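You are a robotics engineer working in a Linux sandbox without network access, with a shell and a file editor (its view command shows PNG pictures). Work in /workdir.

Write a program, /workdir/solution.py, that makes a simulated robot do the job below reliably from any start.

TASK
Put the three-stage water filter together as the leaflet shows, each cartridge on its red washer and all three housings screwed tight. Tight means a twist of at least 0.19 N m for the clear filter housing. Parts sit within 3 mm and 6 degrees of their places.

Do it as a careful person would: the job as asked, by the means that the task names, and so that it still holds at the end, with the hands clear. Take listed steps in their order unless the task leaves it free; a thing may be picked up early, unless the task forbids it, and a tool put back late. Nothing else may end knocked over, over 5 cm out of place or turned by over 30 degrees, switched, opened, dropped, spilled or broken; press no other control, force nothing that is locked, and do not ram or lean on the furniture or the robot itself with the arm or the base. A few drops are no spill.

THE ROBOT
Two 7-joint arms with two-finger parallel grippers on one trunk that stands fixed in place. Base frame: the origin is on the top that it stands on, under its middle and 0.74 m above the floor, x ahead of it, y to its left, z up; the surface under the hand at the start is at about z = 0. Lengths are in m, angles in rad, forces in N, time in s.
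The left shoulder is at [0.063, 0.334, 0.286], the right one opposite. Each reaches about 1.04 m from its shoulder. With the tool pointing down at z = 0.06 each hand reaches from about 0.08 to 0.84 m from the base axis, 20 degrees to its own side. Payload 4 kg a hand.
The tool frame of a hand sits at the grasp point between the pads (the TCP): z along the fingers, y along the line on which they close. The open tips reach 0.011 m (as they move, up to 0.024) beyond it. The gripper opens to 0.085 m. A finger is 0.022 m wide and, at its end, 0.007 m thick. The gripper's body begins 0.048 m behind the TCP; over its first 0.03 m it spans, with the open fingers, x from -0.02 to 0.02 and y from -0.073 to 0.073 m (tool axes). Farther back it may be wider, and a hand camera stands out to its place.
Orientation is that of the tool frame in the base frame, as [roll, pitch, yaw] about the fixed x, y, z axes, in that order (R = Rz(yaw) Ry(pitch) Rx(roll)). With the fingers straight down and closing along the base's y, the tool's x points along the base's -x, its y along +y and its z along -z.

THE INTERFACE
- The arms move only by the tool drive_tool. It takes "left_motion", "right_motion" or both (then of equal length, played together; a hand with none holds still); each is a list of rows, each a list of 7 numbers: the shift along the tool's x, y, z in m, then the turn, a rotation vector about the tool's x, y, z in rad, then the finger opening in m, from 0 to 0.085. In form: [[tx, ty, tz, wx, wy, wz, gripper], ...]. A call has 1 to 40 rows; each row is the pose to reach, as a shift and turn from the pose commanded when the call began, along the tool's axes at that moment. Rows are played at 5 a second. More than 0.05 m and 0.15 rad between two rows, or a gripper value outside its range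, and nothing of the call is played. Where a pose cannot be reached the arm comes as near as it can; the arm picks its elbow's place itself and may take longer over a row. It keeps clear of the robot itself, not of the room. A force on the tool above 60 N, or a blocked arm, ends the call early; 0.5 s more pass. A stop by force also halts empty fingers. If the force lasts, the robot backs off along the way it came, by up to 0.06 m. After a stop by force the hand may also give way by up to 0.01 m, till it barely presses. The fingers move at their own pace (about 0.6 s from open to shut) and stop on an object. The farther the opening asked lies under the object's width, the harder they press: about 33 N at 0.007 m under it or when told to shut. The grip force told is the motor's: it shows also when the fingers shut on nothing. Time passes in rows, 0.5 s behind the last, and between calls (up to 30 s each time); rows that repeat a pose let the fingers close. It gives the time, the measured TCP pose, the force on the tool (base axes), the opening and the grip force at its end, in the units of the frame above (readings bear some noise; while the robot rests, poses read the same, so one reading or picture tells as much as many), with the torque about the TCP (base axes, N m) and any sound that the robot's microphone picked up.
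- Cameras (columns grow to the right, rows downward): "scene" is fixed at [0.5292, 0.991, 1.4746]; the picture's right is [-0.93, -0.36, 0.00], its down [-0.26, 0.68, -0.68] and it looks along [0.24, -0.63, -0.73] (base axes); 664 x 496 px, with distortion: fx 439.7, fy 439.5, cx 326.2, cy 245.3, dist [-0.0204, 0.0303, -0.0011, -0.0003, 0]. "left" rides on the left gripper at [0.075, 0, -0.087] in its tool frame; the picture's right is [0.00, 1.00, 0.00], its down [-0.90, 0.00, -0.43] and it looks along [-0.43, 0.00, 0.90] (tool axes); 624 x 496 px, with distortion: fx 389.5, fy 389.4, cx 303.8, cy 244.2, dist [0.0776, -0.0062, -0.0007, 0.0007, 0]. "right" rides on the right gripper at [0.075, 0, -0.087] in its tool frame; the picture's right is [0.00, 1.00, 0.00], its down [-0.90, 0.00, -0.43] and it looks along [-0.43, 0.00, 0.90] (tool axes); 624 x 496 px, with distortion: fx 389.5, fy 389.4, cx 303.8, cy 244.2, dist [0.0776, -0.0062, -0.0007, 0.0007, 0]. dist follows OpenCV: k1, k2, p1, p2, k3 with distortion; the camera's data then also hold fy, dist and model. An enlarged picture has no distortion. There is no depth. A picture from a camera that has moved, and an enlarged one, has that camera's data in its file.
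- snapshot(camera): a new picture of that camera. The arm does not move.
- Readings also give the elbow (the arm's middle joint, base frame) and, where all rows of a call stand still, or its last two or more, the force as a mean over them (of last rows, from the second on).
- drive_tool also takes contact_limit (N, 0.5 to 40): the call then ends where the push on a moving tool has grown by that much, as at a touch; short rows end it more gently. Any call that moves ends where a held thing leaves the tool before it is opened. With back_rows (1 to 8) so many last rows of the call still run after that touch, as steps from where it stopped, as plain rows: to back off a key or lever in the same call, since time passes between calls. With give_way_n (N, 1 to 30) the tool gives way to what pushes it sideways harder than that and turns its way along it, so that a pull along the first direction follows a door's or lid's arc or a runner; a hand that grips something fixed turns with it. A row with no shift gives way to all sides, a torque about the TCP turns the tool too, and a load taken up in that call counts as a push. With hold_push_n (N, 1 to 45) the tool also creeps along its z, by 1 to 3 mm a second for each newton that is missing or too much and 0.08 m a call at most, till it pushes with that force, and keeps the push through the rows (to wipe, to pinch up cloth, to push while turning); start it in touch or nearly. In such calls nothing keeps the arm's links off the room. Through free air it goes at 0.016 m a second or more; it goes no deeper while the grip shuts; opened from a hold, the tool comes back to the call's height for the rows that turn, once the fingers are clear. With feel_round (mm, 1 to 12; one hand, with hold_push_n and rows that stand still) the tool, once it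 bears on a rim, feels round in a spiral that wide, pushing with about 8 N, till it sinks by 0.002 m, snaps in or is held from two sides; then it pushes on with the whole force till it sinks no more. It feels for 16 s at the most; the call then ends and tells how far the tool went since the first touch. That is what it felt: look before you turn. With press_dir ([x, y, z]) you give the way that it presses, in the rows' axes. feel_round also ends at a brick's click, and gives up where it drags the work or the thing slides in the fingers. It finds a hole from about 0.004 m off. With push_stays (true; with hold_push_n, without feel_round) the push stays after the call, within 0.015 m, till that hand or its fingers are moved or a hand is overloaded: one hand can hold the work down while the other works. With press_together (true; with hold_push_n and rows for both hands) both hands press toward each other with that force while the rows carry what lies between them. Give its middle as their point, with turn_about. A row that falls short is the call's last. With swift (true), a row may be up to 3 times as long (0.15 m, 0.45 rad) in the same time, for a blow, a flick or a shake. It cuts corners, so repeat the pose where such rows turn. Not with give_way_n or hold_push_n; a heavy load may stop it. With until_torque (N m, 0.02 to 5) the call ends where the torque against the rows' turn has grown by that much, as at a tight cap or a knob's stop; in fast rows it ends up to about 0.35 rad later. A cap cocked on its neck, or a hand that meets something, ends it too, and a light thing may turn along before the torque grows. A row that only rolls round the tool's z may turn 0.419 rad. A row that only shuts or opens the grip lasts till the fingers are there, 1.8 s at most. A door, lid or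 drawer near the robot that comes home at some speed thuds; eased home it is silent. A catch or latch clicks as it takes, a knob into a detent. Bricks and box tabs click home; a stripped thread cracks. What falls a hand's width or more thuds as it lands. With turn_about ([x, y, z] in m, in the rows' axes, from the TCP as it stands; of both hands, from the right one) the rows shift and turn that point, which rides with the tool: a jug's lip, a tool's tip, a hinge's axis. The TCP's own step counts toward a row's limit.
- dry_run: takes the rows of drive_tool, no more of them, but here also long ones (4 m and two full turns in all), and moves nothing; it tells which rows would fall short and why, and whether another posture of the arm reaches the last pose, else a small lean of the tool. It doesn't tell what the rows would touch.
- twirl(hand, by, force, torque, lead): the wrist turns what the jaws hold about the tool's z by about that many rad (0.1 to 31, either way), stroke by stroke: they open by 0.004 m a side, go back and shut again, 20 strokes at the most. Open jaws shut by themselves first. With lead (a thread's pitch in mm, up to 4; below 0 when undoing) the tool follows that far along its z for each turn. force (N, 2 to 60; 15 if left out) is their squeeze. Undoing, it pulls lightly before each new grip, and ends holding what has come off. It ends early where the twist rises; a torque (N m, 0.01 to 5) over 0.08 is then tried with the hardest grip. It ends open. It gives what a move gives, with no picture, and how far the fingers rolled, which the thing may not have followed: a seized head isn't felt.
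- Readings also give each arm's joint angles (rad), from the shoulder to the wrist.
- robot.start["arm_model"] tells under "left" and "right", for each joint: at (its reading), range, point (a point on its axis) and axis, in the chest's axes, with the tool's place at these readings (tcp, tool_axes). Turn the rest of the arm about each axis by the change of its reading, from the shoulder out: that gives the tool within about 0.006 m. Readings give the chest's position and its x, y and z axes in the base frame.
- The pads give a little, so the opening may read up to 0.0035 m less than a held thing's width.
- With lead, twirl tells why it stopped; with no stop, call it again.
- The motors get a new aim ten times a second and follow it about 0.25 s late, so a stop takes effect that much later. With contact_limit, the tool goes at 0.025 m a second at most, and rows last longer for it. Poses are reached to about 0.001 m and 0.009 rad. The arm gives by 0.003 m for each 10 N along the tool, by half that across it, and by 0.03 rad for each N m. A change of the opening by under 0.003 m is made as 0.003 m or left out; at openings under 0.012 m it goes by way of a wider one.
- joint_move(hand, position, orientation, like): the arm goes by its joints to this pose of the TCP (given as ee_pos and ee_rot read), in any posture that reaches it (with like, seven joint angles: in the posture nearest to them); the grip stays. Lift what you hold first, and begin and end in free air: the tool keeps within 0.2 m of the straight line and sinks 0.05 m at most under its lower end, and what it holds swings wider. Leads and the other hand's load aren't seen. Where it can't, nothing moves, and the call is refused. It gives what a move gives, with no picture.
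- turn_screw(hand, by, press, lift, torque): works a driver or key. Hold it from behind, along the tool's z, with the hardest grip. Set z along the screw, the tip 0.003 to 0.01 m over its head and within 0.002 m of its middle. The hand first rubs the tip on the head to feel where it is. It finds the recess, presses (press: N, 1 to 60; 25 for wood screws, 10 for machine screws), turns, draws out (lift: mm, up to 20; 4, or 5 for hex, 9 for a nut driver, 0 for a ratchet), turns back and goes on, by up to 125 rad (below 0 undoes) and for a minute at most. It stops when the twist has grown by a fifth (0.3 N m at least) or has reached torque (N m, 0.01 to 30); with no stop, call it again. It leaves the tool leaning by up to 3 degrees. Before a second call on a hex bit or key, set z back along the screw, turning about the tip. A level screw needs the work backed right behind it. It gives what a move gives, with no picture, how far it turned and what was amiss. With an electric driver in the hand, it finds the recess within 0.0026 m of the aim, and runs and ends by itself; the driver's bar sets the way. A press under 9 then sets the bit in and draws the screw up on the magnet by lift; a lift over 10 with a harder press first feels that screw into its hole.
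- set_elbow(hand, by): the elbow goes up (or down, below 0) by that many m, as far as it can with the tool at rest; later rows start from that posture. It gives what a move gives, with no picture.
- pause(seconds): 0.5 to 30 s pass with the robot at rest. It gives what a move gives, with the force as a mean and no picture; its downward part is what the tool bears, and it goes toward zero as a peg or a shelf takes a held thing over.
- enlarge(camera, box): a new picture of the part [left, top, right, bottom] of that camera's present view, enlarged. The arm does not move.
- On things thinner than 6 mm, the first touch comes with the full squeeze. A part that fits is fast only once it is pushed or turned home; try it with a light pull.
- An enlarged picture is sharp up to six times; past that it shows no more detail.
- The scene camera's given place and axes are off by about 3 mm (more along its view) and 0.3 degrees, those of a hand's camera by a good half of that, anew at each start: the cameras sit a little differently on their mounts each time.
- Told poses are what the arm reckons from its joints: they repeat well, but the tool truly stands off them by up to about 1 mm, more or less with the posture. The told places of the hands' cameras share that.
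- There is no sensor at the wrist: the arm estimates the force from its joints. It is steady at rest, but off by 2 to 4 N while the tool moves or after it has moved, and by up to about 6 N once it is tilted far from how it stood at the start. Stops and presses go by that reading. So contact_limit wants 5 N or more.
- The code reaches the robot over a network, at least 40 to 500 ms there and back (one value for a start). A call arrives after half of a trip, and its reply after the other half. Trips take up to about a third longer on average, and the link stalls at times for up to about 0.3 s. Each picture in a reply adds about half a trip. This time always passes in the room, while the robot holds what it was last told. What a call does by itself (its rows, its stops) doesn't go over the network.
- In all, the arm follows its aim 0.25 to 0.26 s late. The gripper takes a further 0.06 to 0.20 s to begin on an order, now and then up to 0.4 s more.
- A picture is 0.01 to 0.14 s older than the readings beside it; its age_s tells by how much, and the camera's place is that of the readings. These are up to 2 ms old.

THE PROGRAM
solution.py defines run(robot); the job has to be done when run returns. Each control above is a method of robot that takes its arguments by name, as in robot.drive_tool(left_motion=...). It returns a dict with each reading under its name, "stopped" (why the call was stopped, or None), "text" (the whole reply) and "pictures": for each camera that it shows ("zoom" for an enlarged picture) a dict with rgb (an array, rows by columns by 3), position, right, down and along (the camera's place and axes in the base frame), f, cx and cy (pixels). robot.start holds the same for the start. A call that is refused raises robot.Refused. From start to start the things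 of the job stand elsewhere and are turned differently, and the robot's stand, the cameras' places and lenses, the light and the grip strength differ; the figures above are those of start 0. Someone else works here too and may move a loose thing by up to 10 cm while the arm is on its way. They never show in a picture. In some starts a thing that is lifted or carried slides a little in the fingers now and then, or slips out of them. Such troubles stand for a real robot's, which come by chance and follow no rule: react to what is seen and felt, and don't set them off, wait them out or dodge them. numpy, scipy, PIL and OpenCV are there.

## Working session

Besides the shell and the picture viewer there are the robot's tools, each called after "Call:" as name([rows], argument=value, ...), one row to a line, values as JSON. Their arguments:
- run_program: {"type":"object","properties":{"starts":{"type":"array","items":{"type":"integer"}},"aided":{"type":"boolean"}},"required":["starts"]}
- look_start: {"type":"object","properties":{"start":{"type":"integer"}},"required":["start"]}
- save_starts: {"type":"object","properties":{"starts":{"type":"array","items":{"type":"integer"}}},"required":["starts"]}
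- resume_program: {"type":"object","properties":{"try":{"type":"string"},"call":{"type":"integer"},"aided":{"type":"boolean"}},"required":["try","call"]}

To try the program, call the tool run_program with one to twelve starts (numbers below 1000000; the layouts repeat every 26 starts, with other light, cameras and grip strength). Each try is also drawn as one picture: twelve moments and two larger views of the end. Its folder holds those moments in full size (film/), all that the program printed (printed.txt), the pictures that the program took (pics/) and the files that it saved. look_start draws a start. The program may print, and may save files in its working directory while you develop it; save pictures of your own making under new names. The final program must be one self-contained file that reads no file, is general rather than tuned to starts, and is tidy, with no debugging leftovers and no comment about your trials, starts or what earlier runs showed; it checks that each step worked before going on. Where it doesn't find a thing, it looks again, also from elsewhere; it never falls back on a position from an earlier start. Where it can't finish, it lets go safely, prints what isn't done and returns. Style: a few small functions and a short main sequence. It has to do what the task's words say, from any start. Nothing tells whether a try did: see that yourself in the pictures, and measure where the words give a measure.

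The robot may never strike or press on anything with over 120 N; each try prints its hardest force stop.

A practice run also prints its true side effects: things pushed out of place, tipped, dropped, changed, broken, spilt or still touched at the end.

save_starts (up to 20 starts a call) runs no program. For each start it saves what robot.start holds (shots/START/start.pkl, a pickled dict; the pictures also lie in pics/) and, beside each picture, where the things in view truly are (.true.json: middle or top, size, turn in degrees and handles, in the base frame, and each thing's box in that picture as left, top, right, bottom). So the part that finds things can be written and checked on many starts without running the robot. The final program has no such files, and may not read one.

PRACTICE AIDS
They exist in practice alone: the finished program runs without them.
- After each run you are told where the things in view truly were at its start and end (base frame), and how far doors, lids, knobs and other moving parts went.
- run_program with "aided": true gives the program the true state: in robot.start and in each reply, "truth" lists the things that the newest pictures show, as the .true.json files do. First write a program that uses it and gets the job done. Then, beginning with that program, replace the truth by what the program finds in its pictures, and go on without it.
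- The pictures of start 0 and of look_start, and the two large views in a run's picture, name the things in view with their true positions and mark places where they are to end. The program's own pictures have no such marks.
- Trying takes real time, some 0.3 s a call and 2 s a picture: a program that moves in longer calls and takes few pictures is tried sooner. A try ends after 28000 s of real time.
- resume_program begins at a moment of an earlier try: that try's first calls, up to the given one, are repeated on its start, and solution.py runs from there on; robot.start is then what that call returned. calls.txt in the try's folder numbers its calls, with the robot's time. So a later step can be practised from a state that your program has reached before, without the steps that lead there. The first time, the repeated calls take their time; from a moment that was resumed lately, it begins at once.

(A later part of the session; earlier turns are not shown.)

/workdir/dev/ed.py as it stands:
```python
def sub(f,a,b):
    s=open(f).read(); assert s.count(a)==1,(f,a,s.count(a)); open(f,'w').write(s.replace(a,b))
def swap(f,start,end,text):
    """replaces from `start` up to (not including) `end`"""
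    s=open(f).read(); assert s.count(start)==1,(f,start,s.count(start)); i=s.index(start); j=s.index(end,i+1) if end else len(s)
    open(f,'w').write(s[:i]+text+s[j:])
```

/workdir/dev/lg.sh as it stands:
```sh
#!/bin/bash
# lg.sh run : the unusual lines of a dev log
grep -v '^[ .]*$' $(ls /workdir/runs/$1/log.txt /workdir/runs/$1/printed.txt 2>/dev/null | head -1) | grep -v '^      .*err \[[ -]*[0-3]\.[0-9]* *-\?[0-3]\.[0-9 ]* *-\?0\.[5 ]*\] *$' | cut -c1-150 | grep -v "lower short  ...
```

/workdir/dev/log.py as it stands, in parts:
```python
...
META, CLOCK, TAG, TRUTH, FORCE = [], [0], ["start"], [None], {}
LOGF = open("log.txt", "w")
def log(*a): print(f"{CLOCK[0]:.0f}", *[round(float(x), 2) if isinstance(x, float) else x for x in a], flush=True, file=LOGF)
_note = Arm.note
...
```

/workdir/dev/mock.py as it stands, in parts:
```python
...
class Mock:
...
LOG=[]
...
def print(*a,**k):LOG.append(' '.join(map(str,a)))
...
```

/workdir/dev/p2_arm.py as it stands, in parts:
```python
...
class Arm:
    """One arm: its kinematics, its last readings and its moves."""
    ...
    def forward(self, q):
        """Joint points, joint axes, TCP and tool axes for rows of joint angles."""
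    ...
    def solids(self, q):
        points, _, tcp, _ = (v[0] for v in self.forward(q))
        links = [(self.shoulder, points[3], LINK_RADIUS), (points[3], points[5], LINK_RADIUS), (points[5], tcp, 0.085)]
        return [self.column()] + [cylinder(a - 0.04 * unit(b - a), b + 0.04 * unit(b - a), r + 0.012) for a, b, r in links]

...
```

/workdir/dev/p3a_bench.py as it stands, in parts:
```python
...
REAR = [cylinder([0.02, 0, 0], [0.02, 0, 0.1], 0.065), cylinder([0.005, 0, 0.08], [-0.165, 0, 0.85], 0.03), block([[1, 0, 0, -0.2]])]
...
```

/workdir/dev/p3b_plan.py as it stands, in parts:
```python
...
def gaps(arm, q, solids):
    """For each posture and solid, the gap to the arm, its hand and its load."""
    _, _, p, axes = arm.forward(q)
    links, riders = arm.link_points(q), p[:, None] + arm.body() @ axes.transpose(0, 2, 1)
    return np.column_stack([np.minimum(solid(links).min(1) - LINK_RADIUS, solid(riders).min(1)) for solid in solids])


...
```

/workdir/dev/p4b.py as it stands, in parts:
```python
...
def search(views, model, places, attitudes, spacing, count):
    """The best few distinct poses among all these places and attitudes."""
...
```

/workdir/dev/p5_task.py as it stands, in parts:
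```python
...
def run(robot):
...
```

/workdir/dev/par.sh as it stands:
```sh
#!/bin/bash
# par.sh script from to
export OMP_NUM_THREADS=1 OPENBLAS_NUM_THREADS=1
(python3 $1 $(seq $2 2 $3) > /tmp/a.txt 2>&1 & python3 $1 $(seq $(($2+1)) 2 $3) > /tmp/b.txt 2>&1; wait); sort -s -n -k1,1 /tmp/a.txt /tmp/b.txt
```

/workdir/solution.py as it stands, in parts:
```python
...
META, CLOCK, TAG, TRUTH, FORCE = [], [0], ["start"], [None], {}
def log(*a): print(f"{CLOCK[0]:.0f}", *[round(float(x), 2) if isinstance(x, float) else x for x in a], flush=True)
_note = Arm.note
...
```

Call:
run_program(starts=[2,18,30,31,38], aided=true)

```text
start 2: the program ran to its end; ended at 1187 s after 622 calls; force stops 0; side effects: none; picture: runs/029_start2/film.png
truly, at the start (base frame, m): water filter base middle [0.241, -0.188, 0.106], turned 71.0 degrees; red sealing washer middle [0.164, 0.117, 0.016], turned -93.0 degrees; red sealing washer middle [0.161, 0.047, 0.016], turned -93.0 degrees; white sediment cartridge middle [0.257, 0.113, 0.054], turned -93.0 degrees; orange resin cartridge middle [0.26, 0.183, 0.054], turned -93.0 degrees; clear filter housing middle [0.201, -0.453, 0.065], turned -100.0 degrees; clear filter housing middle [0.279, -0.53, 0.065], turned -100.0 degrees; clear filter housing middle [0.179, -0.575, 0.065], turned -100.0 degrees; water filter leaflet middle [0.483, -0.156, 0.133], turned -96.0 degrees; housing tray middle [0.234, -0.522, 0.007], turned -100.0 degrees; rack crank middle [0.3, 0.39, 0.492], turned to 0.0 degrees (shut 0.0, open 1080.0); cartridge tray middle [0.212, 0.115, 0.01], turned -93.0 degrees
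truly, at the end (base frame, m): water filter base middle [0.241, -0.188, 0.106], turned 71.0 degrees; red sealing washer middle [0.232, -0.212, 0.055], turned 177.0 degrees; red sealing washer middle [0.205, -0.293, 0.055], turned 118.0 degrees; white sediment cartridge middle [0.206, -0.292, 0.107], turned -168.0 degrees; black carbon cartridge middle [0.232, -0.212, 0.107], turned -34.0 degrees; orange resin cartridge middle [0.259, -0.132, 0.107], turned -63.0 degrees; clear filter housing middle [0.26, -0.131, 0.101], turned 24.0 degrees; clear filter housing middle [0.233, -0.212, 0.101], turned -39.0 degrees; clear filter housing middle [0.205, -0.292, 0.101], turned -57.0 degrees; water filter leaflet middle [0.483, -0.156, 0.133], turned -96.0 degrees; housing tray middle [0.234, -0.521, 0.007], turned -100.0 degrees
truly, parts that move: rack crank turns from 0 (shut) to 1080 (open) degrees: 0 at the start, 0 to 1.5 on the way, 1.5 at the end
housing 0.67 moved [0.2 0.6 4.6] err [0.6 0.1 0.8]
730    peek orange cartridge 0.82 moved [-1.  -0.1  0. ] err [-0.7 -0.1  0. ]
739   lower short 5.6 [ 0.2 -0.1  3.1]
742    check housing 0.52 moved [0.4 0.8 0. ] err [-0.3 -0.3  0. ]
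742   strokes left 90 tilt 0
755    screw housing 0.74 moved [1.  0.5 0. ] err [0.7 0.2 0. ]
755    screw orange cartridge 0.74 moved [-0.4 -0.7  0. ] err [1.4 0.5 0. ]
759   lower short -0.2 [-2.2  1.3  2.5]
840   screwed 18.85 /11 /-1 /9 /-2 /-1 /3 /4 /-7 /0 /12 /-1 /25 o9 o7 o5 o-3 13 26 38 35 38 80
840 == housing right  to [ 232.8 -211.9   49. ] tilt 20 cost 0.7 0.9
850   see housing 0.80 True [-1.5  0.8  0. ]
852   see housing 0.85 True [-1.4  0.7  0. ]
856   lower short 0.5 [-0.5  0.5  1.7]
865    peek housing 0.69 moved [0.6 0.6 4.7] err [0.4 0.2 1.4]
865    peek black cartridge 0.82 moved [-0.6 -0.6  0. ] err [ 0.1 -0.5  0. ]
874   lower short 6.2 [1.3 0.8 1.8]
877    check housing 0.80 moved [-0.1  1.1  0. ] err [-0.9  0.6  0. ]
877   strokes left 150 tilt 0
889    screw housing 0.74 moved [ 1.1 -0.1  0. ] err [0.2 0.5 0. ]
889    screw black cartridge 0.80 moved [-0.2 -1.   0. ] err [ 1.  -0.5  0. ]
893   lower short -0.0 [-0.8  1.6  0.9]
968   screwed 18.89 /3 /7 /-4 /0 /7 /15 /14 /40 o2 o3 o-2 o-5 29 34 29 46 104 91 84
968 == housing right  to [ 205.4 -292.9   49. ] tilt 30 cost 0.9 1.6
975   see housing 0.87 True [-0.5  1.2  0. ]
976   see housing 0.87 True [-0.4  0.9  0. ]
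980   lower short -0.1 [-1.   0.   0.8]
983   DROP 0.09 [-3.9 -6.6  0. ]
985 TROUBLE in ('check', 'housing', 0) dropped on purpose
Trying again: dropped on purpose.
1064 bench 12 [ 240.3 -189.3   71.6] 
      housing [ 186.9 -580.1    4. ] 0.83 err [-1.1 -0.1  0. ]
1064 == housing right  to [ 205.5 -293.6   49. ] tilt 30 cost 1.0 1.6
1075   see housing 0.76 True [-1.2  0.7  0. ]
1076   see housing 0.81 True [-0.9  0.3  0. ]
1080   lower short -0.6 [-0.1  1.1  0.8]
1088    peek housing 0.72 moved [0.5 0.3 4.5] err [-0.2  0.2  0.2]
1088    peek white cartridge 0.72 moved [-0.2  1.5  0. ] err [-0.7 -0.1  0. ]
1098   lower short 5.6 [-2.1  1.1  2.3]
1100    check housing 0.73 moved [-1.2 -0.5  0. ] err [-0.9 -0.6  0. ]
1100   strokes left 150 tilt 0
1112    screw housing 0.68 moved [1.5 0.6 0. ] err [ 0.6 -0.   0. ]
1112    screw white cartridge 0.77 moved [0.6 0.5 0. ] err [0.3 0.5 0. ]
1116   lower short -1.0 [0.2 2.3 1.6]
1185   screwed 18.84 /5 /-6 /-9 /-2 /-13 /0 /5 /23 o-4 o-3 o-9 o-11 16 15 17 24 30 140
The filter is assembled.
1187 LOW {}

start 18: the program ran to its end; ended at 1222 s after 583 calls; force stops 0; side effects: none; picture: runs/029_start18/film.png
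truly, at the start (base frame, m): water filter base middle [0.212, 0.192, 0.106], turned -91.0 degrees; red sealing washer middle [0.18, 0.585, 0.016], turned -97.0 degrees; red sealing washer middle [0.171, 0.516, 0.016], turned -97.0 degrees; red sealing washer middle [0.162, 0.447, 0.016], turned -97.0 degrees; white sediment cartridge middle [0.263, 0.504, 0.054], turned -97.0 degrees; black carbon cartridge middle [0.254, 0.435, 0.054], turned -97.0 degrees; orange resin cartridge middle [0.272, 0.573, 0.054], turned -97.0 degrees; clear filter housing middle [0.147, -0.051, 0.065], turned -91.0 degrees; clear filter housing middle [0.235, -0.115, 0.065], turned -91.0 degrees; clear filter housing middle [0.144, -0.175, 0.065], turned -91.0 degrees; water filter leaflet middle [0.498, 0.18, 0.133], turned -78.0 degrees; rack crank middle [0.3, 0.79, 0.492], turned to 0.0 degrees (shut 0.0, open 1080.0); cartridge tray middle [0.219, 0.51, 0.01], turned -97.0 degrees; housing tray middle [0.19, -0.114, 0.007], turned -91.0 degrees
truly, at the end (base frame, m): water filter base middle [0.213, 0.193, 0.106], turned -91.0 degrees; red sealing washer middle [0.214, 0.218, 0.055], turned 143.0 degrees; red sealing washer middle [0.216, 0.303, 0.055], turned 174.0 degrees; white sediment cartridge middle [0.214, 0.303, 0.107], turned -156.0 degrees; black carbon cartridge middle [0.214, 0.218, 0.107], turned -158.0 degrees; orange resin cartridge middle [0.212, 0.134, 0.107], turned 142.0 degrees; clear filter housing middle [0.212, 0.133, 0.101], turned 30.0 degrees; clear filter housing middle [0.214, 0.218, 0.101], turned 133.0 degrees; clear filter housing middle [0.215, 0.303, 0.101], turned -117.0 degrees; rack crank middle [0.3, 0.79, 0.492], turned to 0.0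 degrees (shut 0.0, open 1080.0); cartridge tray middle [0.219, 0.51, 0.01], turned -97.0 degrees; water filter leaflet middle [0.498, 0.18, 0.133], turned -78.0 degrees
truly, parts that move: rack crank turns from 0 (shut) to 1080 (open) degrees: 0 at the start, 0 to 0 on the way, 0 at the end
ved [-0.2  0.9  0. ] err [-0.8 -0.   0. ]
638   lower short -0.8 [ 0.5  3.  -0.6]
731   screwed 18.89 /29 /14 /23 /17 /6 /9 /0 /20 /24 /6 /14 /24 o-2 o10 o0 o8 40 41 43 27 52 79 109
731 == housing right  to [212.1 218.9  49. ] tilt 10 cost 0.4 0.7
738   see housing 0.85 True [0.  0.6 0. ]
740   see housing 0.82 True [-0.2  0.6  0. ]
744   lower short 0.2 [ 2.6  1.9 -0.7]
760    peek housing 0.66 moved [ 0.2 -0.3  4.3] err [0.1 0.2 0. ]
760    peek black cartridge 0.72 moved [ 1.5 -1.6  0. ] err [ 0.6 -0.7  0. ]
769   lower short 5.3 [ 0.1  0.9 -0.9]
772    check housing 0.78 moved [-0.5  0.2  0. ] err [ 0.1 -0.4  0. ]
772   strokes right 150 tilt 0
788    screw housing 0.75 moved [-0.5  0.7  0. ] err [-0.4  0.2  0. ]
788    screw black cartridge 0.59 moved [0.3 0.  0. ] err [-0.1  0.3  0. ]
792   lower short -0.3 [ 2.3  2.5 -1. ]
870   screwed 18.84 /2 /8 /2 /7 /5 /4 /12 /21 o16 o15 o5 o3 25 26 47 45 48 98
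870 == housing right  to [213.9 303.3  49. ] tilt 30 cost 1.2 1.3
878   see housing 0.61 True [-0.4 -0.7  0. ]
879   see housing 0.74 True [-0.1 -0.6  0. ]
884   lower short -0.0 [ 3.   1.8 -2.4]
887   DROP 0.08 [  8.2 -10.8   0. ]
890 TROUBLE in ('check', 'housing', 0) dropped on purpose
Trying again: dropped on purpose.
990 bench 16 [212.6 193.  -90.9] 
      housing [ 137.7 -126.9   28.5] 0.96 err [-0.2  0.8 -3.5] tilt 90 vs 90.0
990 == housing left lying to [ 144.3 -175.4    4. ] tilt 45 cost 2.4 1.4
1038   see housing 0.62 False [-5.3 -3.4 -3.5] tilt 90 vs 90.0
1040   see housing 0.48 False [-3.3 -1.8 -0.7] tilt 90 vs 89.2
1045   lower short 0.2 [-1.5 -3.3  0.8]
1058    peek housing 0.14 moved [-1.7 -1.7  7.3] err [-2.3 -1.6 -0.2]
1068   lower short 2.3 [-0.6 -1.2  4.5]
1071 == housing right  to [214.3 303.   49. ] tilt 30 cost 1.2 1.3
1088   see housing 0.65 True [-0.1  0.5  0. ]
1090   see housing 0.78 True [0.  0.2 0. ]
1094   lower short -0.4 [ 1.6  1.1 -2.9]
1107    peek housing 0.71 moved [ 0.4 -0.7  3.2] err [ 0.1  1.3 -0.4]
1107    peek white cartridge 0.71 moved [-1.1  0.3  0. ] err [0.3 0.3 0. ]
1117   lower short 4.2 [-0.6  1.   3.3]
1120    check housing 0.63 moved [ 0.4 -0.2  0. ] err [-0.3  0.1  0. ]
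1120   strokes right 150 tilt 0
1135    screw housing 0.71 moved [0.1 0.1 0. ] err [-0.2  0.2  0. ]
1135    screw white cartridge 0.83 moved [-0.9  0.6  0. ] err [-0.1  0.8  0. ]
1139   lower short 0.5 [ 1.7  0.7 -0.3]
1217   screwed 18.88 /9 /1 /25 /-1 /8 /16 /-5 /17 o0 o20 o4 o-2 26 36 27 46 40 36 71
The filter is assembled.
1222 LOW {}

start 30: the program ran to its end; ended at 1521 s after 668 calls; force stops 0; side effects: none; picture: runs/029_start30/film.png
truly, at the start (base frame, m): water filter base middle [0.209, -0.193, 0.106], turned -85.0 degrees; red sealing washer middle [0.133, 0.188, 0.016], turned -89.0 degrees; red sealing washer middle [0.134, 0.118, 0.016], turned -89.0 degrees; red sealing washer middle [0.136, 0.048, 0.016], turned -89.0 degrees; white sediment cartridge middle [0.227, 0.12, 0.054], turned -89.0 degrees; black carbon cartridge middle [0.229, 0.05, 0.054], turned -89.0 degrees; orange resin cartridge middle [0.226, 0.19, 0.054], turned -89.0 degrees; clear filter housing middle [0.196, -0.422, 0.065], turned -92.0 degrees; clear filter housing middle [0.283, -0.487, 0.065], turned -92.0 degrees; clear filter housing middle [0.191, -0.546, 0.065], turned -92.0 degrees; water filter leaflet middle [0.509, -0.15, 0.133], turned -89.0 degrees; housing tray middle [0.238, -0.486, 0.007], turned -92.0 degrees; rack crank middle [0.3, 0.39, 0.492], turned to 0.0 degrees (shut 0.0, open 1080.0)
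truly, at the end (base frame, m): water filter base middle [0.21, -0.191, 0.106], turned -85.0 degrees; red sealing washer middle [0.215, -0.25, 0.055], turned 89.0 degrees; red sealing washer middle [0.208, -0.167, 0.055], turned 120.0 degrees; red sealing washer middle [0.2, -0.082, 0.055], turned -105.0 degrees; white sediment cartridge middle [0.2, -0.082, 0.107], turned -88.0 degrees; black carbon cartridge middle [0.208, -0.166, 0.107], turned 1.0 degrees; orange resin cartridge middle [0.216, -0.25, 0.107], turned 142.0 degrees; clear filter housing middle [0.215, -0.251, 0.101], turned -2.0 degrees; clear filter housing middle [0.208, -0.166, 0.101], turned -3.0 degrees; clear filter housing middle [0.2, -0.082, 0.101], turned 44.0 degrees; cartridge tray middle [0.182, 0.124, 0.01], turned -89.0 degrees; water filter leaflet middle [0.509, -0.15, 0.133], turned -89.0 degrees; housing tray middle [0.239, -0.486, 0.007], turned -92.0 degrees
truly, parts that move: rack crank turns from 0 (shut) to 1080 (open) degrees: 0 at the start, 0 to 0 on the way, 0 at the end
0.1 0.1 2.5] err [-1.2 -1.1 -2. ]
987    peek orange cartridge 0.77 moved [-1.1 -0.3  0. ] err [0.  0.3 0. ]
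998   lower short 3.4 [-0.7 -4.8 -1. ]
1001    check housing 0.64 moved [-1.1 -0.6  0. ] err [-2.  -1.2  0. ]
1001   strokes left 90 tilt 0
1015    screw housing 0.60 moved [1.9 1.  0. ] err [-0.1 -0.3  0. ]
1015    screw orange cartridge 0.81 moved [0.7 0.4 0. ] err [0.6 0.1 0. ]
1019   lower short -0.5 [-1.2  1.7  0.7]
1117   screwed 18.9 /19 /5 /14 /7 /12 /7 /-5 /8 /6 /4 /3 /17 o1 o4 o9 o15 33 35 46 46 52 42 63
1117 == housing right  to [ 208.1 -166.2   49. ] tilt 20 cost 0.7 0.8
1128   see housing 0.87 True [0.3 0.  0. ]
1130   see housing 0.88 True [ 0.3 -0.2  0. ]
1135   lower short -0.6 [-0.5  0.4  2.1]
1145    peek housing 0.64 moved [0.  0.  3.2] err [-0.6 -0.9 -1.4]
1145    peek black cartridge 0.76 moved [-0.7  0.1  0. ] err [-0.6  0.9  0. ]
1155   lower short 5.1 [-0.5 -2.7  2. ]
1158    check housing 0.81 moved [-1.  -0.9  0. ] err [-0.5 -1.   0. ]
1158   strokes left 150 tilt 0
1172    screw housing 0.79 moved [0.6 0.3 0. ] err [ 0.  -0.7  0. ]
1172    screw black cartridge 0.72 moved [ 1.  -0.4  0. ] err [ 0.  -1.2  0. ]
1176   lower short -0.5 [-0.3  1.   2.4]
1263   screwed 18.86 /3 /13 /16 /9 /11 /9 /9 /28 o-4 o-2 o-5 o-5 19 20 23 26 28 37 89
1263 == housing right  to [200.5 -82.5  49. ] tilt 10 cost 0.9 0.6
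1273   see housing 0.83 True [ 1.  -0.7  0. ]
1275   see housing 0.84 True [ 0.6 -0.6  0. ]
1280   lower short -0.4 [-0.4  0.3  0.2]
1283   DROP 0.08 [2.4 1.6 0. ]
1286 TROUBLE in ('check', 'housing', 0) dropped on purpose
Trying again: dropped on purpose.
1371 bench 12 [ 209.8 -191.1  -84.5] 
      housing [ 188.7 -541.1    4. ] 0.63 err [-0.3  1.9  0. ]
1371 == housing right  to [199.2 -81.6  49. ] tilt 10 cost 0.9 0.6
1386   see housing 0.85 True [0.1 0.8 0. ]
1388   see housing 0.87 True [-0.   0.8  0. ]
1393   lower short -0.3 [ 0.  -0.7  0. ]
1405    peek housing 0.73 moved [-0.  -0.   2.8] err [-0.9 -1.2 -2. ]
1405    peek white cartridge 0.68 moved [ 0.2 -0.3  0. ] err [-0.5  1.2  0. ]
1415   lower short 3.7 [-0.1  0.3  1. ]
1418    check housing 0.65 moved [-0.3  0.3  0. ] err [0.2 0.4 0. ]
1418   strokes left 150 tilt 0
1431    screw housing 0.71 moved [-0.1  0.2  0. ] err [0.1 0.6 0. ]
1431    screw white cartridge 0.74 moved [ 0.4 -0.9  0. ] err [-0.5 -0.3  0. ]
1436   lower short 0.3 [0.3 3.  2.3]
1518   screwed 18.85 /4 /5 /20 /-7 /2 /18 /16 /21 o7 o-1 o8 o3 33 30 40 42 50 139
The filter is assembled.
1520 LOW {}

start 31: the program ran to its end; ended at 1273 s after 683 calls; force stops 0; side effects: none; picture: runs/029_start31/film.png
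truly, at the start (base frame, m): water filter base middle [0.231, 0.22, 0.106], turned 76.0 degrees; red sealing washer middle [0.154, 0.589, 0.016], turned -90.0 degrees; red sealing washer middle [0.154, 0.519, 0.016], turned -90.0 degrees; red sealing washer middle [0.154, 0.449, 0.016], turned -90.0 degrees; white sediment cartridge middle [0.247, 0.519, 0.054], turned -90.0 degrees; black carbon cartridge middle [0.247, 0.449, 0.054], turned -90.0 degrees; orange resin cartridge middle [0.247, 0.589, 0.054], turned -90.0 degrees; clear filter housing middle [0.135, -0.033, 0.065], turned -90.0 degrees; clear filter housing middle [0.225, -0.095, 0.065], turned -90.0 degrees; clear filter housing middle [0.135, -0.157, 0.065], turned -90.0 degrees; rack crank middle [0.3, 0.79, 0.492], turned to 0.0 degrees (shut 0.0, open 1080.0); water filter leaflet middle [0.506, 0.249, 0.133], turned -98.0 degrees; housing tray middle [0.18, -0.095, 0.007], turned -90.0 degrees; cartridge tray middle [0.202, 0.519, 0.01], turned -90.0 degrees
truly, at the end (base frame, m): water filter base middle [0.232, 0.22, 0.106], turned 76.0 degrees; red sealing washer middle [0.247, 0.278, 0.055], turned 90.0 degrees; red sealing washer middle [0.226, 0.196, 0.055], turned 133.0 degrees; red sealing washer middle [0.204, 0.113, 0.055], turned 151.0 degrees; white sediment cartridge middle [0.204, 0.114, 0.107], turned -176.0 degrees; black carbon cartridge middle [0.226, 0.195, 0.107], turned 180.0 degrees; orange resin cartridge middle [0.246, 0.278, 0.107], turned -131.0 degrees; clear filter housing middle [0.247, 0.278, 0.101], turned 8.0 degrees; clear filter housing middle [0.226, 0.196, 0.101], turned 62.0 degrees; clear filter housing middle [0.204, 0.113, 0.101], turned 45.0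 degrees; housing tray middle [0.18, -0.095, 0.007], turned -90.0 degrees; rack crank middle [0.3, 0.79, 0.492], turned to 0.0 degrees (shut 0.0, open 1080.0); water filter leaflet middle [0.506, 0.249, 0.133], turned -98.0 degrees; cartridge tray middle [0.202, 0.519, 0.01], turned -90.0 degrees
truly, parts that move: rack crank turns from 0 (shut) to 1080 (open) degrees: 0 at the start, 0 to 0 on the way, 0 at the end
ng 0.60 moved [ 0.2 -0.7  0. ] err [-0.6 -0.1  0. ]
807    screw orange cartridge 0.84 moved [-0.9  0.2  0. ] err [-0.4  0.1  0. ]
811   lower short -0.2 [ 0.6 -1.1 -0.1]
898   screwed 18.9 /4 /-1 /-6 /3 /10 /1 /12 /1 /9 /-9 /11 /15 o2 o-3 o-6 o-3 23 21 38 36 38 33 41
898 == housing right  to [224.  195.7  49. ] tilt 10 cost 0.5 0.6
906   see housing 0.87 True [-0.3  0.1  0. ]
908   see housing 0.84 True [-0.2  0.2  0. ]
912   lower short 0.1 [ 1.2 -0.3  0.7]
924    peek housing 0.67 moved [-0.4 -0.4  4.1] err [-0.4 -0.1 -0.3]
924    peek black cartridge 0.71 moved [ 2.2 -0.9  0. ] err [ 0.2 -0.3  0. ]
934   lower short 6.3 [0.  1.1 0.3]
936    check housing 0.82 moved [-0.4  1.3  0. ] err [-0.2  0.   0. ]
936   strokes right 150 tilt 0
939    screw housing 0.79 moved [-0.3 -0.1  0. ] err [-0.4 -0.1  0. ]
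939    screw black cartridge 0.73 moved [ 0.4 -0.7  0. ] err [0.  0.2 0. ]
943   lower short -0.8 [ 1.  -0.1  1.3]
1010   screwed 18.89 /-2 /3 /3 /6 /5 /2 /-1 /15 o-1 o3 o0 o-11 16 26 19 31 32 36 25
1010 == housing left  to [205.4 112.8  49. ] tilt 10 cost 0.6 0.6
1028   see housing 0.83 True [ 0.7 -0.7  0. ]
1030   see housing 0.84 True [ 0.3 -0.5  0. ]
1034   lower short 0.2 [ 0.4  0.  -0.9]
1036 STOPPED stopped in row 3 (left hand): the held thing left the tool; the commanded pose is now the 
1036   DROP 0.07 [9.3 5.3 0. ]
1038 TROUBLE in ('check', 'housing', 0) dropped on purpose
Trying again: dropped on purpose.
1116 SWING OFF left [17.8 -0.5 17.1  0.5  0.6 -0.1 -0.9]
1122 SWING OFF left [19.4 -0.6 18.8  0.5  0.6 -0.2 -0.7]
1128 SWING OFF left [21.2 -0.7 20.4  0.7  0.9 -0.2 -0.8]
1135 bench 16 [232.5 220.1  75.7] 
      housing [ 128.7 -150.1    4. ] 0.91 err [-0.3  0.9  0. ]
1135 == housing left  to [205.4 113.5  49. ] tilt 10 cost 0.6 0.6
1151   see housing 0.84 True [ 0.1 -0.   0. ]
1152   see housing 0.86 True [0.1 0.2 0. ]
1156   lower short -0.5 [ 0.3  2.5 -0.4]
1167    peek housing 0.66 moved [-0.   0.7  3.9] err [ 0.2 -0.2 -0.6]
1167    peek white cartridge 0.68 moved [-1.7 -0.2  0. ] err [-0.3 -0.7  0. ]
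1176   lower short 6.3 [-0.3  0.6  0.2]
1179    check housing 0.73 moved [0.5 0.7 0. ] err [0.3 0.9 0. ]
1179   strokes right 150 tilt 0
1196    screw housing 0.63 moved [ 0.3 -0.2  0. ] err [0.6 0.7 0. ]
1196    screw white cartridge 0.67 moved [-1.   0.3  0. ] err [-0.4  0.   0. ]
1200   lower short -0.3 [-1.1 -0.9  1.2]
1270   screwed 18.82 /5 /-3 /4 /1 /-3 /-2 /3 /20 o-9 o-1 o-6 o-2 21 36 33 29 34 87
The filter is assembled.
1273 LOW {}

start 38: the program ran to its end; ended at 734 s after 362 calls; force stops 0; side effects: none; picture: runs/029_start38/film.png
truly, at the start (base frame, m): water filter base middle [0.372, -0.018, 0.106], turned 90.0 degrees; red sealing washer middle [0.468, -0.385, 0.016], turned 90.0 degrees; red sealing washer middle [0.468, -0.315, 0.016], turned 90.0 degrees; red sealing washer middle [0.468, -0.245, 0.016], turned 90.0 degrees; white sediment cartridge middle [0.375, -0.315, 0.054], turned 90.0 degrees; black carbon cartridge middle [0.375, -0.245, 0.054], turned 90.0 degrees; orange resin cartridge middle [0.375, -0.385, 0.054], turned 90.0 degrees; clear filter housing middle [0.465, 0.233, 0.065], turned 90.0 degrees; clear filter housing middle [0.375, 0.295, 0.065], turned 90.0 degrees; clear filter housing middle [0.465, 0.357, 0.065], turned 90.0 degrees; rack crank middle [0.3, -0.59, 0.492], turned to 0.0 degrees (shut 0.0, open 1080.0); cartridge tray middle [0.42, -0.315, 0.01], turned 90.0 degrees; water filter leaflet middle [0.177, 0.018, 0.133], turned 93.0 degrees
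truly, at the end (base frame, m): water filter base middle [0.372, -0.018, 0.106], turned 90.0 degrees; red sealing washer middle [0.372, -0.042, 0.055], turned 136.0 degrees; red sealing washer middle [0.371, -0.128, 0.055], turned 106.0 degrees; white sediment cartridge middle [0.253, -0.347, 0.019], turned -31.0 degrees; black carbon cartridge middle [0.375, -0.245, 0.054], turned 90.0 degrees; orange resin cartridge middle [0.375, -0.385, 0.054], turned 90.0 degrees; clear filter housing middle [0.465, 0.357, 0.065], turned 90.0 degrees; rack crank middle [0.3, -0.59, 0.492], turned to 0.0 degrees (shut 0.0, open 1080.0); cartridge tray middle [0.42, -0.315, 0.01], turned 90.0 degrees; water filter leaflet middle [0.177, 0.018, 0.133], turned 93.0 degrees
truly, parts that move: rack crank turns from 0 (shut) to 1080 (open) degrees: 0 at the start, 0 to 0 on the way, 0 at the end
56] [-0.159, 0.374, -0.01, 1.096, 0.002, 1.674, 0.143] 0.04
604 HALVED
606 HALVED
610    peek white cartridge 0.11 moved [-1.  -1.8  4.1] err [-0.1 -1.1 -2.5] tilt 90 vs 90.8
615   lower short 5.0 [-0.6  1.1  7.6]
617 TROUBLE in ('peek', 'white cartridge', None) the left arm does not get on (refused: it found no way there; nothing moved)
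Trying again: the left arm does not get on (refused: it found no way there; nothing moved).
666 bench 8 [372.5 -17.6  89.3] 
      black cartridge [ 374.5 -245.2    4. ] 0.89 err [-0.5 -0.2  0. ] 
      orange cartridge [ 374. -386.    4.] 0.97 err [-1. -1.  0.] 
      housing [465.8 357.3   4. ] 0.99 err [0.8 0.3 0. ] 
      housing [375.6 295.4   4. ] 0.97 err [0.6 0.4 0. ] 
      housing [465.7 233.3   4. ] 0.74 err [0.7 0.3 0. ] 
      white cartridge [ 277.9 -302.2   17.2] 0.60 err [-0.8  0.9 -0.8] tilt 90 vs 88.9
666 == white cartridge left lying to [ 324.4 -314.6   24. ] tilt 30 cost 2.0 2.8
694   see white cartridge 0.65 False [ 0.2 -0.1 -0.8] tilt 90 vs 88.9
695   see white cartridge 0.65 False [ 0.4  0.1 -0.8] tilt 90 vs 88.9
699   lower short 0.0 [-0.7  0.8  1.6]
708 HALVED
709 HALVED
711 HALVED
713 SWING refused: it found no way there; nothing moved left [1.14, 1.077, -0.503, 0.878, -1.988, -1.176, 1.384] [1.174, 1.064, -0.595, 0.856, -2.083, -1.398, 1.409] [-0.164, 0.37, -0.021, 1.103, 0.01, 1.669, 0.143] 0.04
713 HALVED
713 SWING refused: it found no way there; nothing moved left [1.105, 1.091, -0.41, 0.906, -1.887, -0.944, 1.349] [1.174, 1.064, -0.595, 0.856, -2.083, -1.398, 1.409] [-0.164, 0.37, -0.021, 1.103, 0.01, 1.669, 0.143] 0.04
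713 SWING refused: it found no way there; nothing moved left [1.037, 1.117, -0.218, 0.953, -1.698, -0.483, 1.295] [1.174, 1.064, -0.595, 0.856, -2.083, -1.398, 1.409] [-0.164, 0.37, -0.021, 1.103, 0.01, 1.669, 0.143] 0.04
718 HALVED
720 HALVED
723    peek white cartridge 0.35 moved [-0.2 -0.3  6.8] err [ 1.1 -0.   0.1] tilt 90 vs 91.6
728   lower short 4.9 [-0.1  2.7  5.7]
731 TROUBLE in ('peek', 'white cartridge', None) the left arm does not get on (refused: it found no way there; nothing moved)
Giving up: the left arm does not get on (refused: it found no way there; nothing moved). Not done: fitting the white cartridge of stage 1, fitting the black cartridge of stage 2, fitting the orange cartridge of stage 3, fitting the housing of stage 3, fitting the housing of stage 2, fitting the housing of stage 1, tightening stage 1, tightening stage 2, tightening stage 3.
734 LOW {}
```

```bash
cd /workdir/dev
python3 - <<'E'
from ed import *
sub('log.py','def log(*a): print(f"{CLOCK[0]:.0f}", *[round(float(x), 2) if isinstance(x, float) else x for x in a], flush=True)',
'LOGF = open("log.txt", "w")\ndef log(*a): print(f"{CLOCK[0]:.0f}", *[round(float(x), 2) if isinstance(x, float) else x for x in a], flush=True, file=LOGF)')
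sub('lg.sh',"/workdir/runs/$1/printed.txt","$(ls /workdir/runs/$1/log.txt /workdir/runs/$1/printed.txt 2>/dev/null | head -1)")
E
echo ---2; ./lg.sh 029_start2 | cut -c1-140 | head -24; echo ---38; ./lg.sh 029_start38 | grep -v "see \|peek white" | cut -c1-170 | head -24; for s in 18 30 31; do echo ---$s; grep "==.*lying\|TROUBLE\|STOPPED\|SWING\|LOW" ../runs/029_start$s/printed.txt | cut -c1-140; done
```

```text
---2
166   lower short 10.4 [-1.5  0.9 -0.9]
196   lower short 11.5 [2.9 3.9 3. ]
224   DROP 0.07 [ 0.7 -1.6  0. ]
      white cartridge [294.1 146.3  34.3] 0.84 err [ 0.2  0.9 -2.1] tilt 101 vs 98.5
302 == white cartridge left lying to [ 389.3 -517.2    0. ] tilt 60 cost 2.2 4.0
340   see white cartridge 0.55 False [-1.6 -1.2 -2.1] tilt 101 vs 98.5
342   see white cartridge 0.62 False [ 0.6  0.3 -1.1] tilt 101 vs 101.1
388   see white cartridge 0.90 False [-1.2 -0.  -0.1]
502   see housing 0.33 False [-1.7 -4.  -3. ] tilt 0 vs 7.1
508   see housing 0.38 False [-1.4 -4.4 -2.6] tilt 0 vs 7.7
510   see housing 0.35 False [-1.2 -4.2 -1.6] tilt 0 vs 7.6
517   DROP 0.07 [ 0.  -0.3  0. ]
617 SWING refused: it found no way there; nothing moved left [1.3, 0.878, 0.176, 0.789, -0.332, 1.126, 0.354] [1.298, 0.946, 0.0, 0.717, -0.
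617 SWING refused: it found no way there; nothing moved left [1.293, 0.799, 0.314, 0.885, -0.328, 1.182, 0.061] [1.298, 0.946, 0.0, 0.717, -
617 SWING refused: it found no way there; nothing moved left [1.279, 0.658, 0.6, 1.04, -0.326, 1.332, -0.529] [1.298, 0.946, 0.0, 0.717, -0.
617 TROUBLE in ('pick', 'housing') the left arm does not get on (refused: it found no way there; nothing moved)
983   DROP 0.09 [-3.9 -6.6  0. ]
The filter is assembled.
---38
150   DROP 0.08 [-2.   2.8  0. ]
      white cartridge [ 277.3 -296.9   17.2] 0.60 err [-1.   0.4 -0.8] tilt 90 vs 88.9
194 == white cartridge left lying to [ 324.4 -314.6   24. ] tilt 30 cost 1.9 2.5
257 SWING refused: it found no way there; nothing moved left [1.363, 0.951, 0.035, 0.937, 0.485, 1.183, -1.325] [1.378, 1.01, 0.0, 0.856, 0.55, 1.22, 
257 SWING refused: it found no way there; nothing moved left [1.323, 0.901, 0.01, 1.004, 0.466, 1.168, -1.117] [1.378, 1.01, 0.0, 0.856, 0.55, 1.22, -
257 SWING refused: it found no way there; nothing moved left [1.241, 0.791, -0.037, 1.148, 0.431, 1.124, -0.716] [1.378, 1.01, 0.0, 0.856, 0.55, 1.22,
275 TROUBLE in ('peek', 'white cartridge', None) the left arm does not get on (refused: it found no way there; nothing moved)
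      white cartridge [ 278.3 -297.5   17.2] 0.60 err [-1.3  1.  -0.8] tilt 90 vs 88.9
321 == white cartridge left lying to [ 324.4 -314.6   24. ] tilt 30 cost 1.9 2.6
374 SWING refused: it found no way there; nothing moved left [1.292, 0.948, -0.038, 0.892, 0.476, 1.192, 1.3] [1.378, 1.01, 0.0, 0.856, 0.55, 1.22, 1.
374 SWING refused: it found no way there; nothing moved left [1.213, 0.885, -0.059, 0.932, 0.386, 1.155, 1.026] [1.378, 1.01, 0.0, 0.856, 0.55, 1.22, 
374 SWING refused: it found no way there; nothing moved left [1.058, 0.754, -0.091, 1.019, 0.195, 1.075, 0.482] [1.378, 1.01, 0.0, 0.856, 0.55, 1.22, 
393 TROUBLE in ('peek', 'white cartridge', None) the left arm does not get on (refused: it found no way there; nothing moved)
      white cartridge [ 277.6 -298.1   17.2] 0.61 err [-1.1  1.4 -0.8] tilt 90 vs 88.9
436 == white cartridge left lying to [ 324.4 -314.6   24. ] tilt 30 cost 1.9 2.6
484 SWING refused: it found no way there; nothing moved left [1.321, 1.025, -0.14, 0.888, -2.349, -1.206, 1.52] [1.378, 1.01, 0.0, 0.856, -2.592, -1.2
484 SWING refused: it found no way there; nothing moved left [1.337, 1.025, -0.084, 0.939, -2.271, -1.121, 1.51] [1.378, 1.01, 0.0, 0.856, -2.592, -1.
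484 SWING refused: it found no way there; nothing moved left [1.346, 1.037, -0.031, 1.011, -2.08, -0.981, 1.499] [1.378, 1.01, 0.0, 0.856, -2.592, -1.
504 TROUBLE in ('peek', 'white cartridge', None) the left arm does not get on (refused: it found no way there; nothing moved)
      white cartridge [ 278.2 -300.    17.2] 0.61 err [-0.5  0.6 -0.8] tilt 90 vs 88.9
556 == white cartridge left lying to [ 324.4 -314.6   24. ] tilt 30 cost 1.9 2.6
599 SWING refused: it found no way there; nothing moved left [1.34, 1.018, -0.086, 0.899, -2.391, -1.176, -1.607] [1.378, 1.01, 0.0, 0.856, -2.591, -1
599 SWING refused: it found no way there; nothing moved left [1.358, 1.023, -0.033, 0.941, -2.311, -1.096, -1.618] [1.378, 1.01, 0.0, 0.856, -2.591, -
599 SWING refused: it found no way there; nothing moved left [1.367, 1.037, 0.016, 1.011, -2.119, -0.956, -1.634] [1.378, 1.01, 0.0, 0.856, -2.591, -1
---18
256 TROUBLE in ('check', 'white cartridge', 0) dropped on purpose
489 TROUBLE in ('check', 'housing', 2) dropped on purpose
890 TROUBLE in ('check', 'housing', 0) dropped on purpose
990 == housing left lying to [ 144.3 -175.4    4. ] tilt 45 cost 2.4 1.4
1222 LOW {}
---30
339 TROUBLE in ('check', 'orange cartridge', 2) dropped on purpose
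428 == orange cartridge right lying to [175.8 189.9  24. ] tilt 0 cost 0.7 0.4
465 TROUBLE in ('pick', 'orange cartridge') the right arm does not get on (no free way)
550 == orange cartridge right lying to [175.8 189.9  24. ] tilt 0 cost 1.0 0.4
625 == orange cartridge right lying to [225.8 189.9   4. ] tilt 45 cost 1.7 1.4
750 TROUBLE in ('check', 'housing', 2) dropped on purpose
862 TROUBLE in ('check', 'housing', 2) the fingers do not get round the housing
1286 TROUBLE in ('check', 'housing', 0) dropped on purpose
1520 LOW {}
---31
26 SWING OFF left [-19.7   0.5 -20.1  -0.3   0.5  -0.1  -0.5]
30 SWING OFF left [-28.8   0.9 -29.5  -0.6   0.7   0.1  -0.8]
303 TROUBLE in ('check', 'orange cartridge', 2) dropped on purpose
378 SWING OFF left [18.9 -0.7 18.4  0.6  0.5 -0.1 -0.5]
396 == orange cartridge left lying to [197.7 589.2  24. ] tilt 0 cost 1.8 1.2
452 == orange cartridge left lying to [247.7 589.2   4. ] tilt 45 cost 1.7 1.5
556 TROUBLE in ('check', 'housing', 2) dropped on purpose
633 SWING OFF left [19.7 -0.7 19.5  0.7  0.3 -0.1 -0.2]
670 STOPPED stopped in row 4 (right hand): the held thing left the tool; the commanded pose is now the
670 TROUBLE in ('peek', 'housing', 2) the right hand was stopped (stopped in row 4 (right hand): the held thing left the tool; the commanded
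742 SWING OFF left [20.2 -0.8 19.6  0.7  0.6 -0.2 -0.6]
1036 STOPPED stopped in row 3 (left hand): the held thing left the tool; the commanded pose is now the 
1038 TROUBLE in ('check', 'housing', 0) dropped on purpose
1116 SWING OFF left [17.8 -0.5 17.1  0.5  0.6 -0.1 -0.9]
1122 SWING OFF left [19.4 -0.6 18.8  0.5  0.6 -0.2 -0.7]
1128 SWING OFF left [21.2 -0.7 20.4  0.7  0.9 -0.2 -0.8]
1273 LOW {}
```

```bash
cd /workdir/dev; cat > y8.py <<'E'
from mock import *
from builtins import print
import re,glob,ast
seen=set()
for f in sorted(glob.glob('/workdir/runs/02*/printed.txt')):
    n=int(f.split('start')[1].split('/')[0]);m=None
    for l in open(f):
        x=re.search(r'SWING refused.* (left|right) (\[.*?\]) (\[.*?\]) (\[.*?\]) ([\d.]+)',l)
        if not x: continue
        key=(f,x[3])
        if key in seen: continue
        seen.add(key)
        m=m or Mock(n);a=Arm(m,x[1]);o=Arm(m,'left' if x[1]=='right' else 'right');a.width=float(x[5])
        q0,q,qo=(np.array(ast.literal_eval(x[i])) for i in(2,3,4))
        print(f.split('/')[3],l.split()[0],x[1],'reached',(gaps(a,q0,o.solids(qo)+REAR[:2])[0]*1e3).round(),'goal',(gaps(a,q,o.solids(qo)+REAR[:2])[0]*1e3).round(),a.forward(q)[2][0].round(2),o.forward(qo)[2][0].round(2),q.round(1))
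E
python3 y8.py
```

```text
024_start22 418 right reached [326. 326. 383. 530. 241.  89.] goal [ 74. 125. 439. 319.  54.  41.] [0.04 0.15 0.15] [0.41 0.24 0.4 ] [ 2.6  1.4  0.7  1.5  0.8  1.4 -1.9]
024_start22 597 right reached [326. 326. 382. 529. 241.  88.] goal [ 74. 125. 440. 319.  54.  40.] [0.04 0.15 0.15] [0.41 0.24 0.4 ] [ 2.6  1.4  0.7  1.5  0.8  1.4 -1.9]
024_start22 768 right reached [659. 525. 432. 397. 540. 327.] goal [593. 346. 353. 445. 558. 165.] [ 0.   -0.17  0.78] [0.41 0.24 0.4 ] [ 2.4 -0.5 -0.4  1.   0.8  1.8  0.3]
024_start22 921 right reached [326. 325. 382. 529. 241.  86.] goal [ 74. 125. 440. 319.  54.  40.] [0.05 0.15 0.15] [0.41 0.24 0.4 ] [ 2.6  1.4  0.7  1.5  0.8  1.4 -1.9]
024_start22 1088 right reached [653. 523. 429. 394. 537. 321.] goal [592. 347. 354. 445. 557. 165.] [ 0.   -0.17  0.77] [0.41 0.24 0.4 ] [ 2.4 -0.5 -0.4  1.   0.8  1.8  0.3]
024_start24 985 right reached [749. 590. 583. 555. 439. 447.] goal [697. 545. 543. 485. 399. 402.] [ 0.2  -0.44  0.23] [0.41 0.11 0.4 ] [-1.6  0.4 -0.6  2.  -0.2  1.4  2.6]
024_start25 537 left reached [101. 114. 247. 160. 356. 182.] goal [ 23.  28. 184.   4. 349. 142.] [ 0.16 -0.42  0.25] [ 0.26 -0.55  0.4 ] [ 1.3  0.9 -0.   0.8 -0.3  1.  -0.6]
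027_start7 1208 right reached [ 28.  34. 191. 177. 274. 169.] goal [ 19.  22. 163. 169. 280. 151.] [0.16 0.35 0.23] [0.25 0.65 0.4 ] [ 1.3  0.8 -0.   0.8 -0.2  1.3 -1.1]
029_start2 617 left reached [ 70.  11. 110. 221. 345. 150.] goal [ 34. -28. 102. 241. 328. 145.] [ 0.19 -0.45  0.23] [ 0.52 -0.66  0.4 ] [ 1.3  0.9  0.   0.7 -0.3  1.   0.6]
029_start38 257 left reached [ 67. -21. 138.  89. 324. 129.] goal [ 48. -38. 146.  97. 308. 120.] [ 0.34 -0.32  0.15] [ 0.52 -0.4   0.4 ] [ 1.4  1.   0.   0.9  0.6  1.2 -1.6]
029_start38 374 left reached [ 95.  -3. 126. 121. 319. 147.] goal [ 48. -39. 145. 150. 289. 120.] [ 0.34 -0.32  0.15] [ 0.52 -0.4   0.4 ] [1.4 1.  0.  0.9 0.6 1.2 1.6]
029_start38 484 left reached [ 44. -30. 160.  84. 306. 134.] goal [ 49. -38. 147.  96. 308. 120.] [ 0.34 -0.31  0.15] [ 0.52 -0.4   0.4 ] [ 1.4  1.   0.   0.9 -2.6 -1.2  1.6]
029_start38 599 left reached [ 44. -29. 161. 140. 295. 130.] goal [ 49. -38. 147. 149. 289. 120.] [ 0.34 -0.32  0.15] [ 0.52 -0.4   0.4 ] [ 1.4  1.   0.   0.9 -2.6 -1.2 -1.6]
029_start38 713 left reached [ 72.   7. 172.  57. 306. 180.] goal [ 52. -37. 142.  92. 307. 172.] [ 0.34 -0.31  0.16] [ 0.52 -0.4   0.4 ] [ 1.2  1.1 -0.6  0.9 -2.1 -1.4  1.4]
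```

```bash
cd /workdir/dev; cat > y9.py <<'E'
# gap to the other arm at each joint_move goal, normal flow
from mock import *
import mock
from builtins import print
GP=[];_jm=Mock.joint_move
def jm(s,hand,position,orientation,like):
    a=s.k[hand];o=s.k['left' if hand=='right' else 'right'];a.width=s.w[hand]
    g=gaps(a,np.array(like),o.solids(o.q))[0];GP.append((round(g.min()*1e3),int(g.argmin()),[f.name for f in traceback.extract_stack() if f.name in('approach','deliver','screw','survey','make_room')][-1][:4]))
    return _jm(s,hand,position,orientation,like)
Mock.joint_move=jm
if __name__=='__main__':
  for n in map(int,sys.argv[1:]):
    m=Mock(n);t=time.time();LOG.clear();GP.clear();run(m)
    print(n,LOG[1:],sorted(GP)[:3],len(GP),f'{m.t:.0f}s cpu {time.time()-t:.0f}',flush=True)
E
./par.sh y9.py 0 25 | sed "s/\['The filter is assembled.'\]//" | cut -c1-150
```

```text
0  [(41, 0, 'appr'), (84, 0, 'appr'), (96, 3, 'surv')] 58 500s cpu 11
1  [(36, 3, 'deli'), (47, 1, 'appr'), (50, 1, 'scre')] 73 537s cpu 17
2  [(31, 1, 'appr'), (36, 1, 'appr'), (37, 0, 'deli')] 88 564s cpu 24
3  [(38, 1, 'scre'), (50, 3, 'appr'), (52, 0, 'deli')] 70 540s cpu 18
4  [(30, 1, 'appr'), (39, 1, 'scre'), (42, 3, 'deli')] 75 555s cpu 17
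5  [(41, 1, 'deli'), (44, 1, 'scre'), (45, 0, 'appr')] 87 560s cpu 22
6  [(32, 1, 'scre'), (33, 1, 'appr'), (46, 3, 'deli')] 76 558s cpu 16
7  [(17, 1, 'scre'), (36, 0, 'deli'), (42, 1, 'scre')] 76 565s cpu 20
8  [(33, 1, 'appr'), (36, 3, 'deli'), (40, 1, 'scre')] 74 551s cpu 15
9  [(40, 0, 'appr'), (49, 1, 'scre'), (51, 1, 'deli')] 72 535s cpu 17
10  [(21, 1, 'scre'), (36, 0, 'deli'), (42, 1, 'make')] 78 559s cpu 21
11  [(31, 0, 'deli'), (40, 1, 'scre'), (42, 0, 'deli')] 71 542s cpu 17
12  [(61, 3, 'deli'), (63, 3, 'deli'), (73, 3, 'deli')] 50 468s cpu 10
13  [(33, 1, 'appr'), (37, 1, 'scre'), (39, 3, 'deli')] 77 557s cpu 14
14  [(33, 1, 'appr'), (42, 3, 'deli'), (45, 1, 'deli')] 79 561s cpu 16
15  [(23, 1, 'scre'), (31, 1, 'make'), (34, 0, 'deli')] 81 562s cpu 21
16  [(32, 1, 'scre'), (40, 3, 'appr'), (44, 0, 'deli')] 75 557s cpu 18
17  [(24, 3, 'appr'), (26, 3, 'deli'), (29, 0, 'appr')] 68 525s cpu 15
18  [(22, 1, 'scre'), (54, 1, 'scre'), (55, 0, 'deli')] 72 546s cpu 18
19  [(21, 1, 'scre'), (29, 1, 'scre'), (30, 3, 'make')] 72 547s cpu 18
20  [(39, 1, 'scre'), (47, 3, 'appr'), (49, 0, 'deli')] 72 545s cpu 20
21  [(52, 1, 'scre'), (53, 1, 'deli'), (56, 3, 'make')] 76 542s cpu 20
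22  [(18, 3, 'appr'), (32, 0, 'appr'), (37, 1, 'deli')] 73 535s cpu 18
23  [(27, 1, 'scre'), (41, 1, 'appr'), (49, 0, 'deli')] 72 544s cpu 15
24  [(28, 1, 'scre'), (33, 1, 'appr'), (42, 3, 'deli')] 75 570s cpu 15
25  [(19, 1, 'scre'), (30, 1, 'deli'), (52, 1, 'deli')] 70 562s cpu 18
```

```bash
cd /workdir/runs; python3 - <<'E'
from PIL import Image
import glob
a=[Image.open(sorted(glob.glob(r+'/film/*.png'))[i]).convert('RGB') for r,i in(('029_start38',5),('028_start104',3),('029_start2',4),('029_start31',5))]
w,h=a[0].size;S=Image.new('RGB',(2*w,2*h))
for i,m in enumerate(a):S.paste(m,(i%2*w,i//2*h))
S.thumbnail((1200,900));S.save('/workdir/view/m.png')
E
```

```text
(no output)
```

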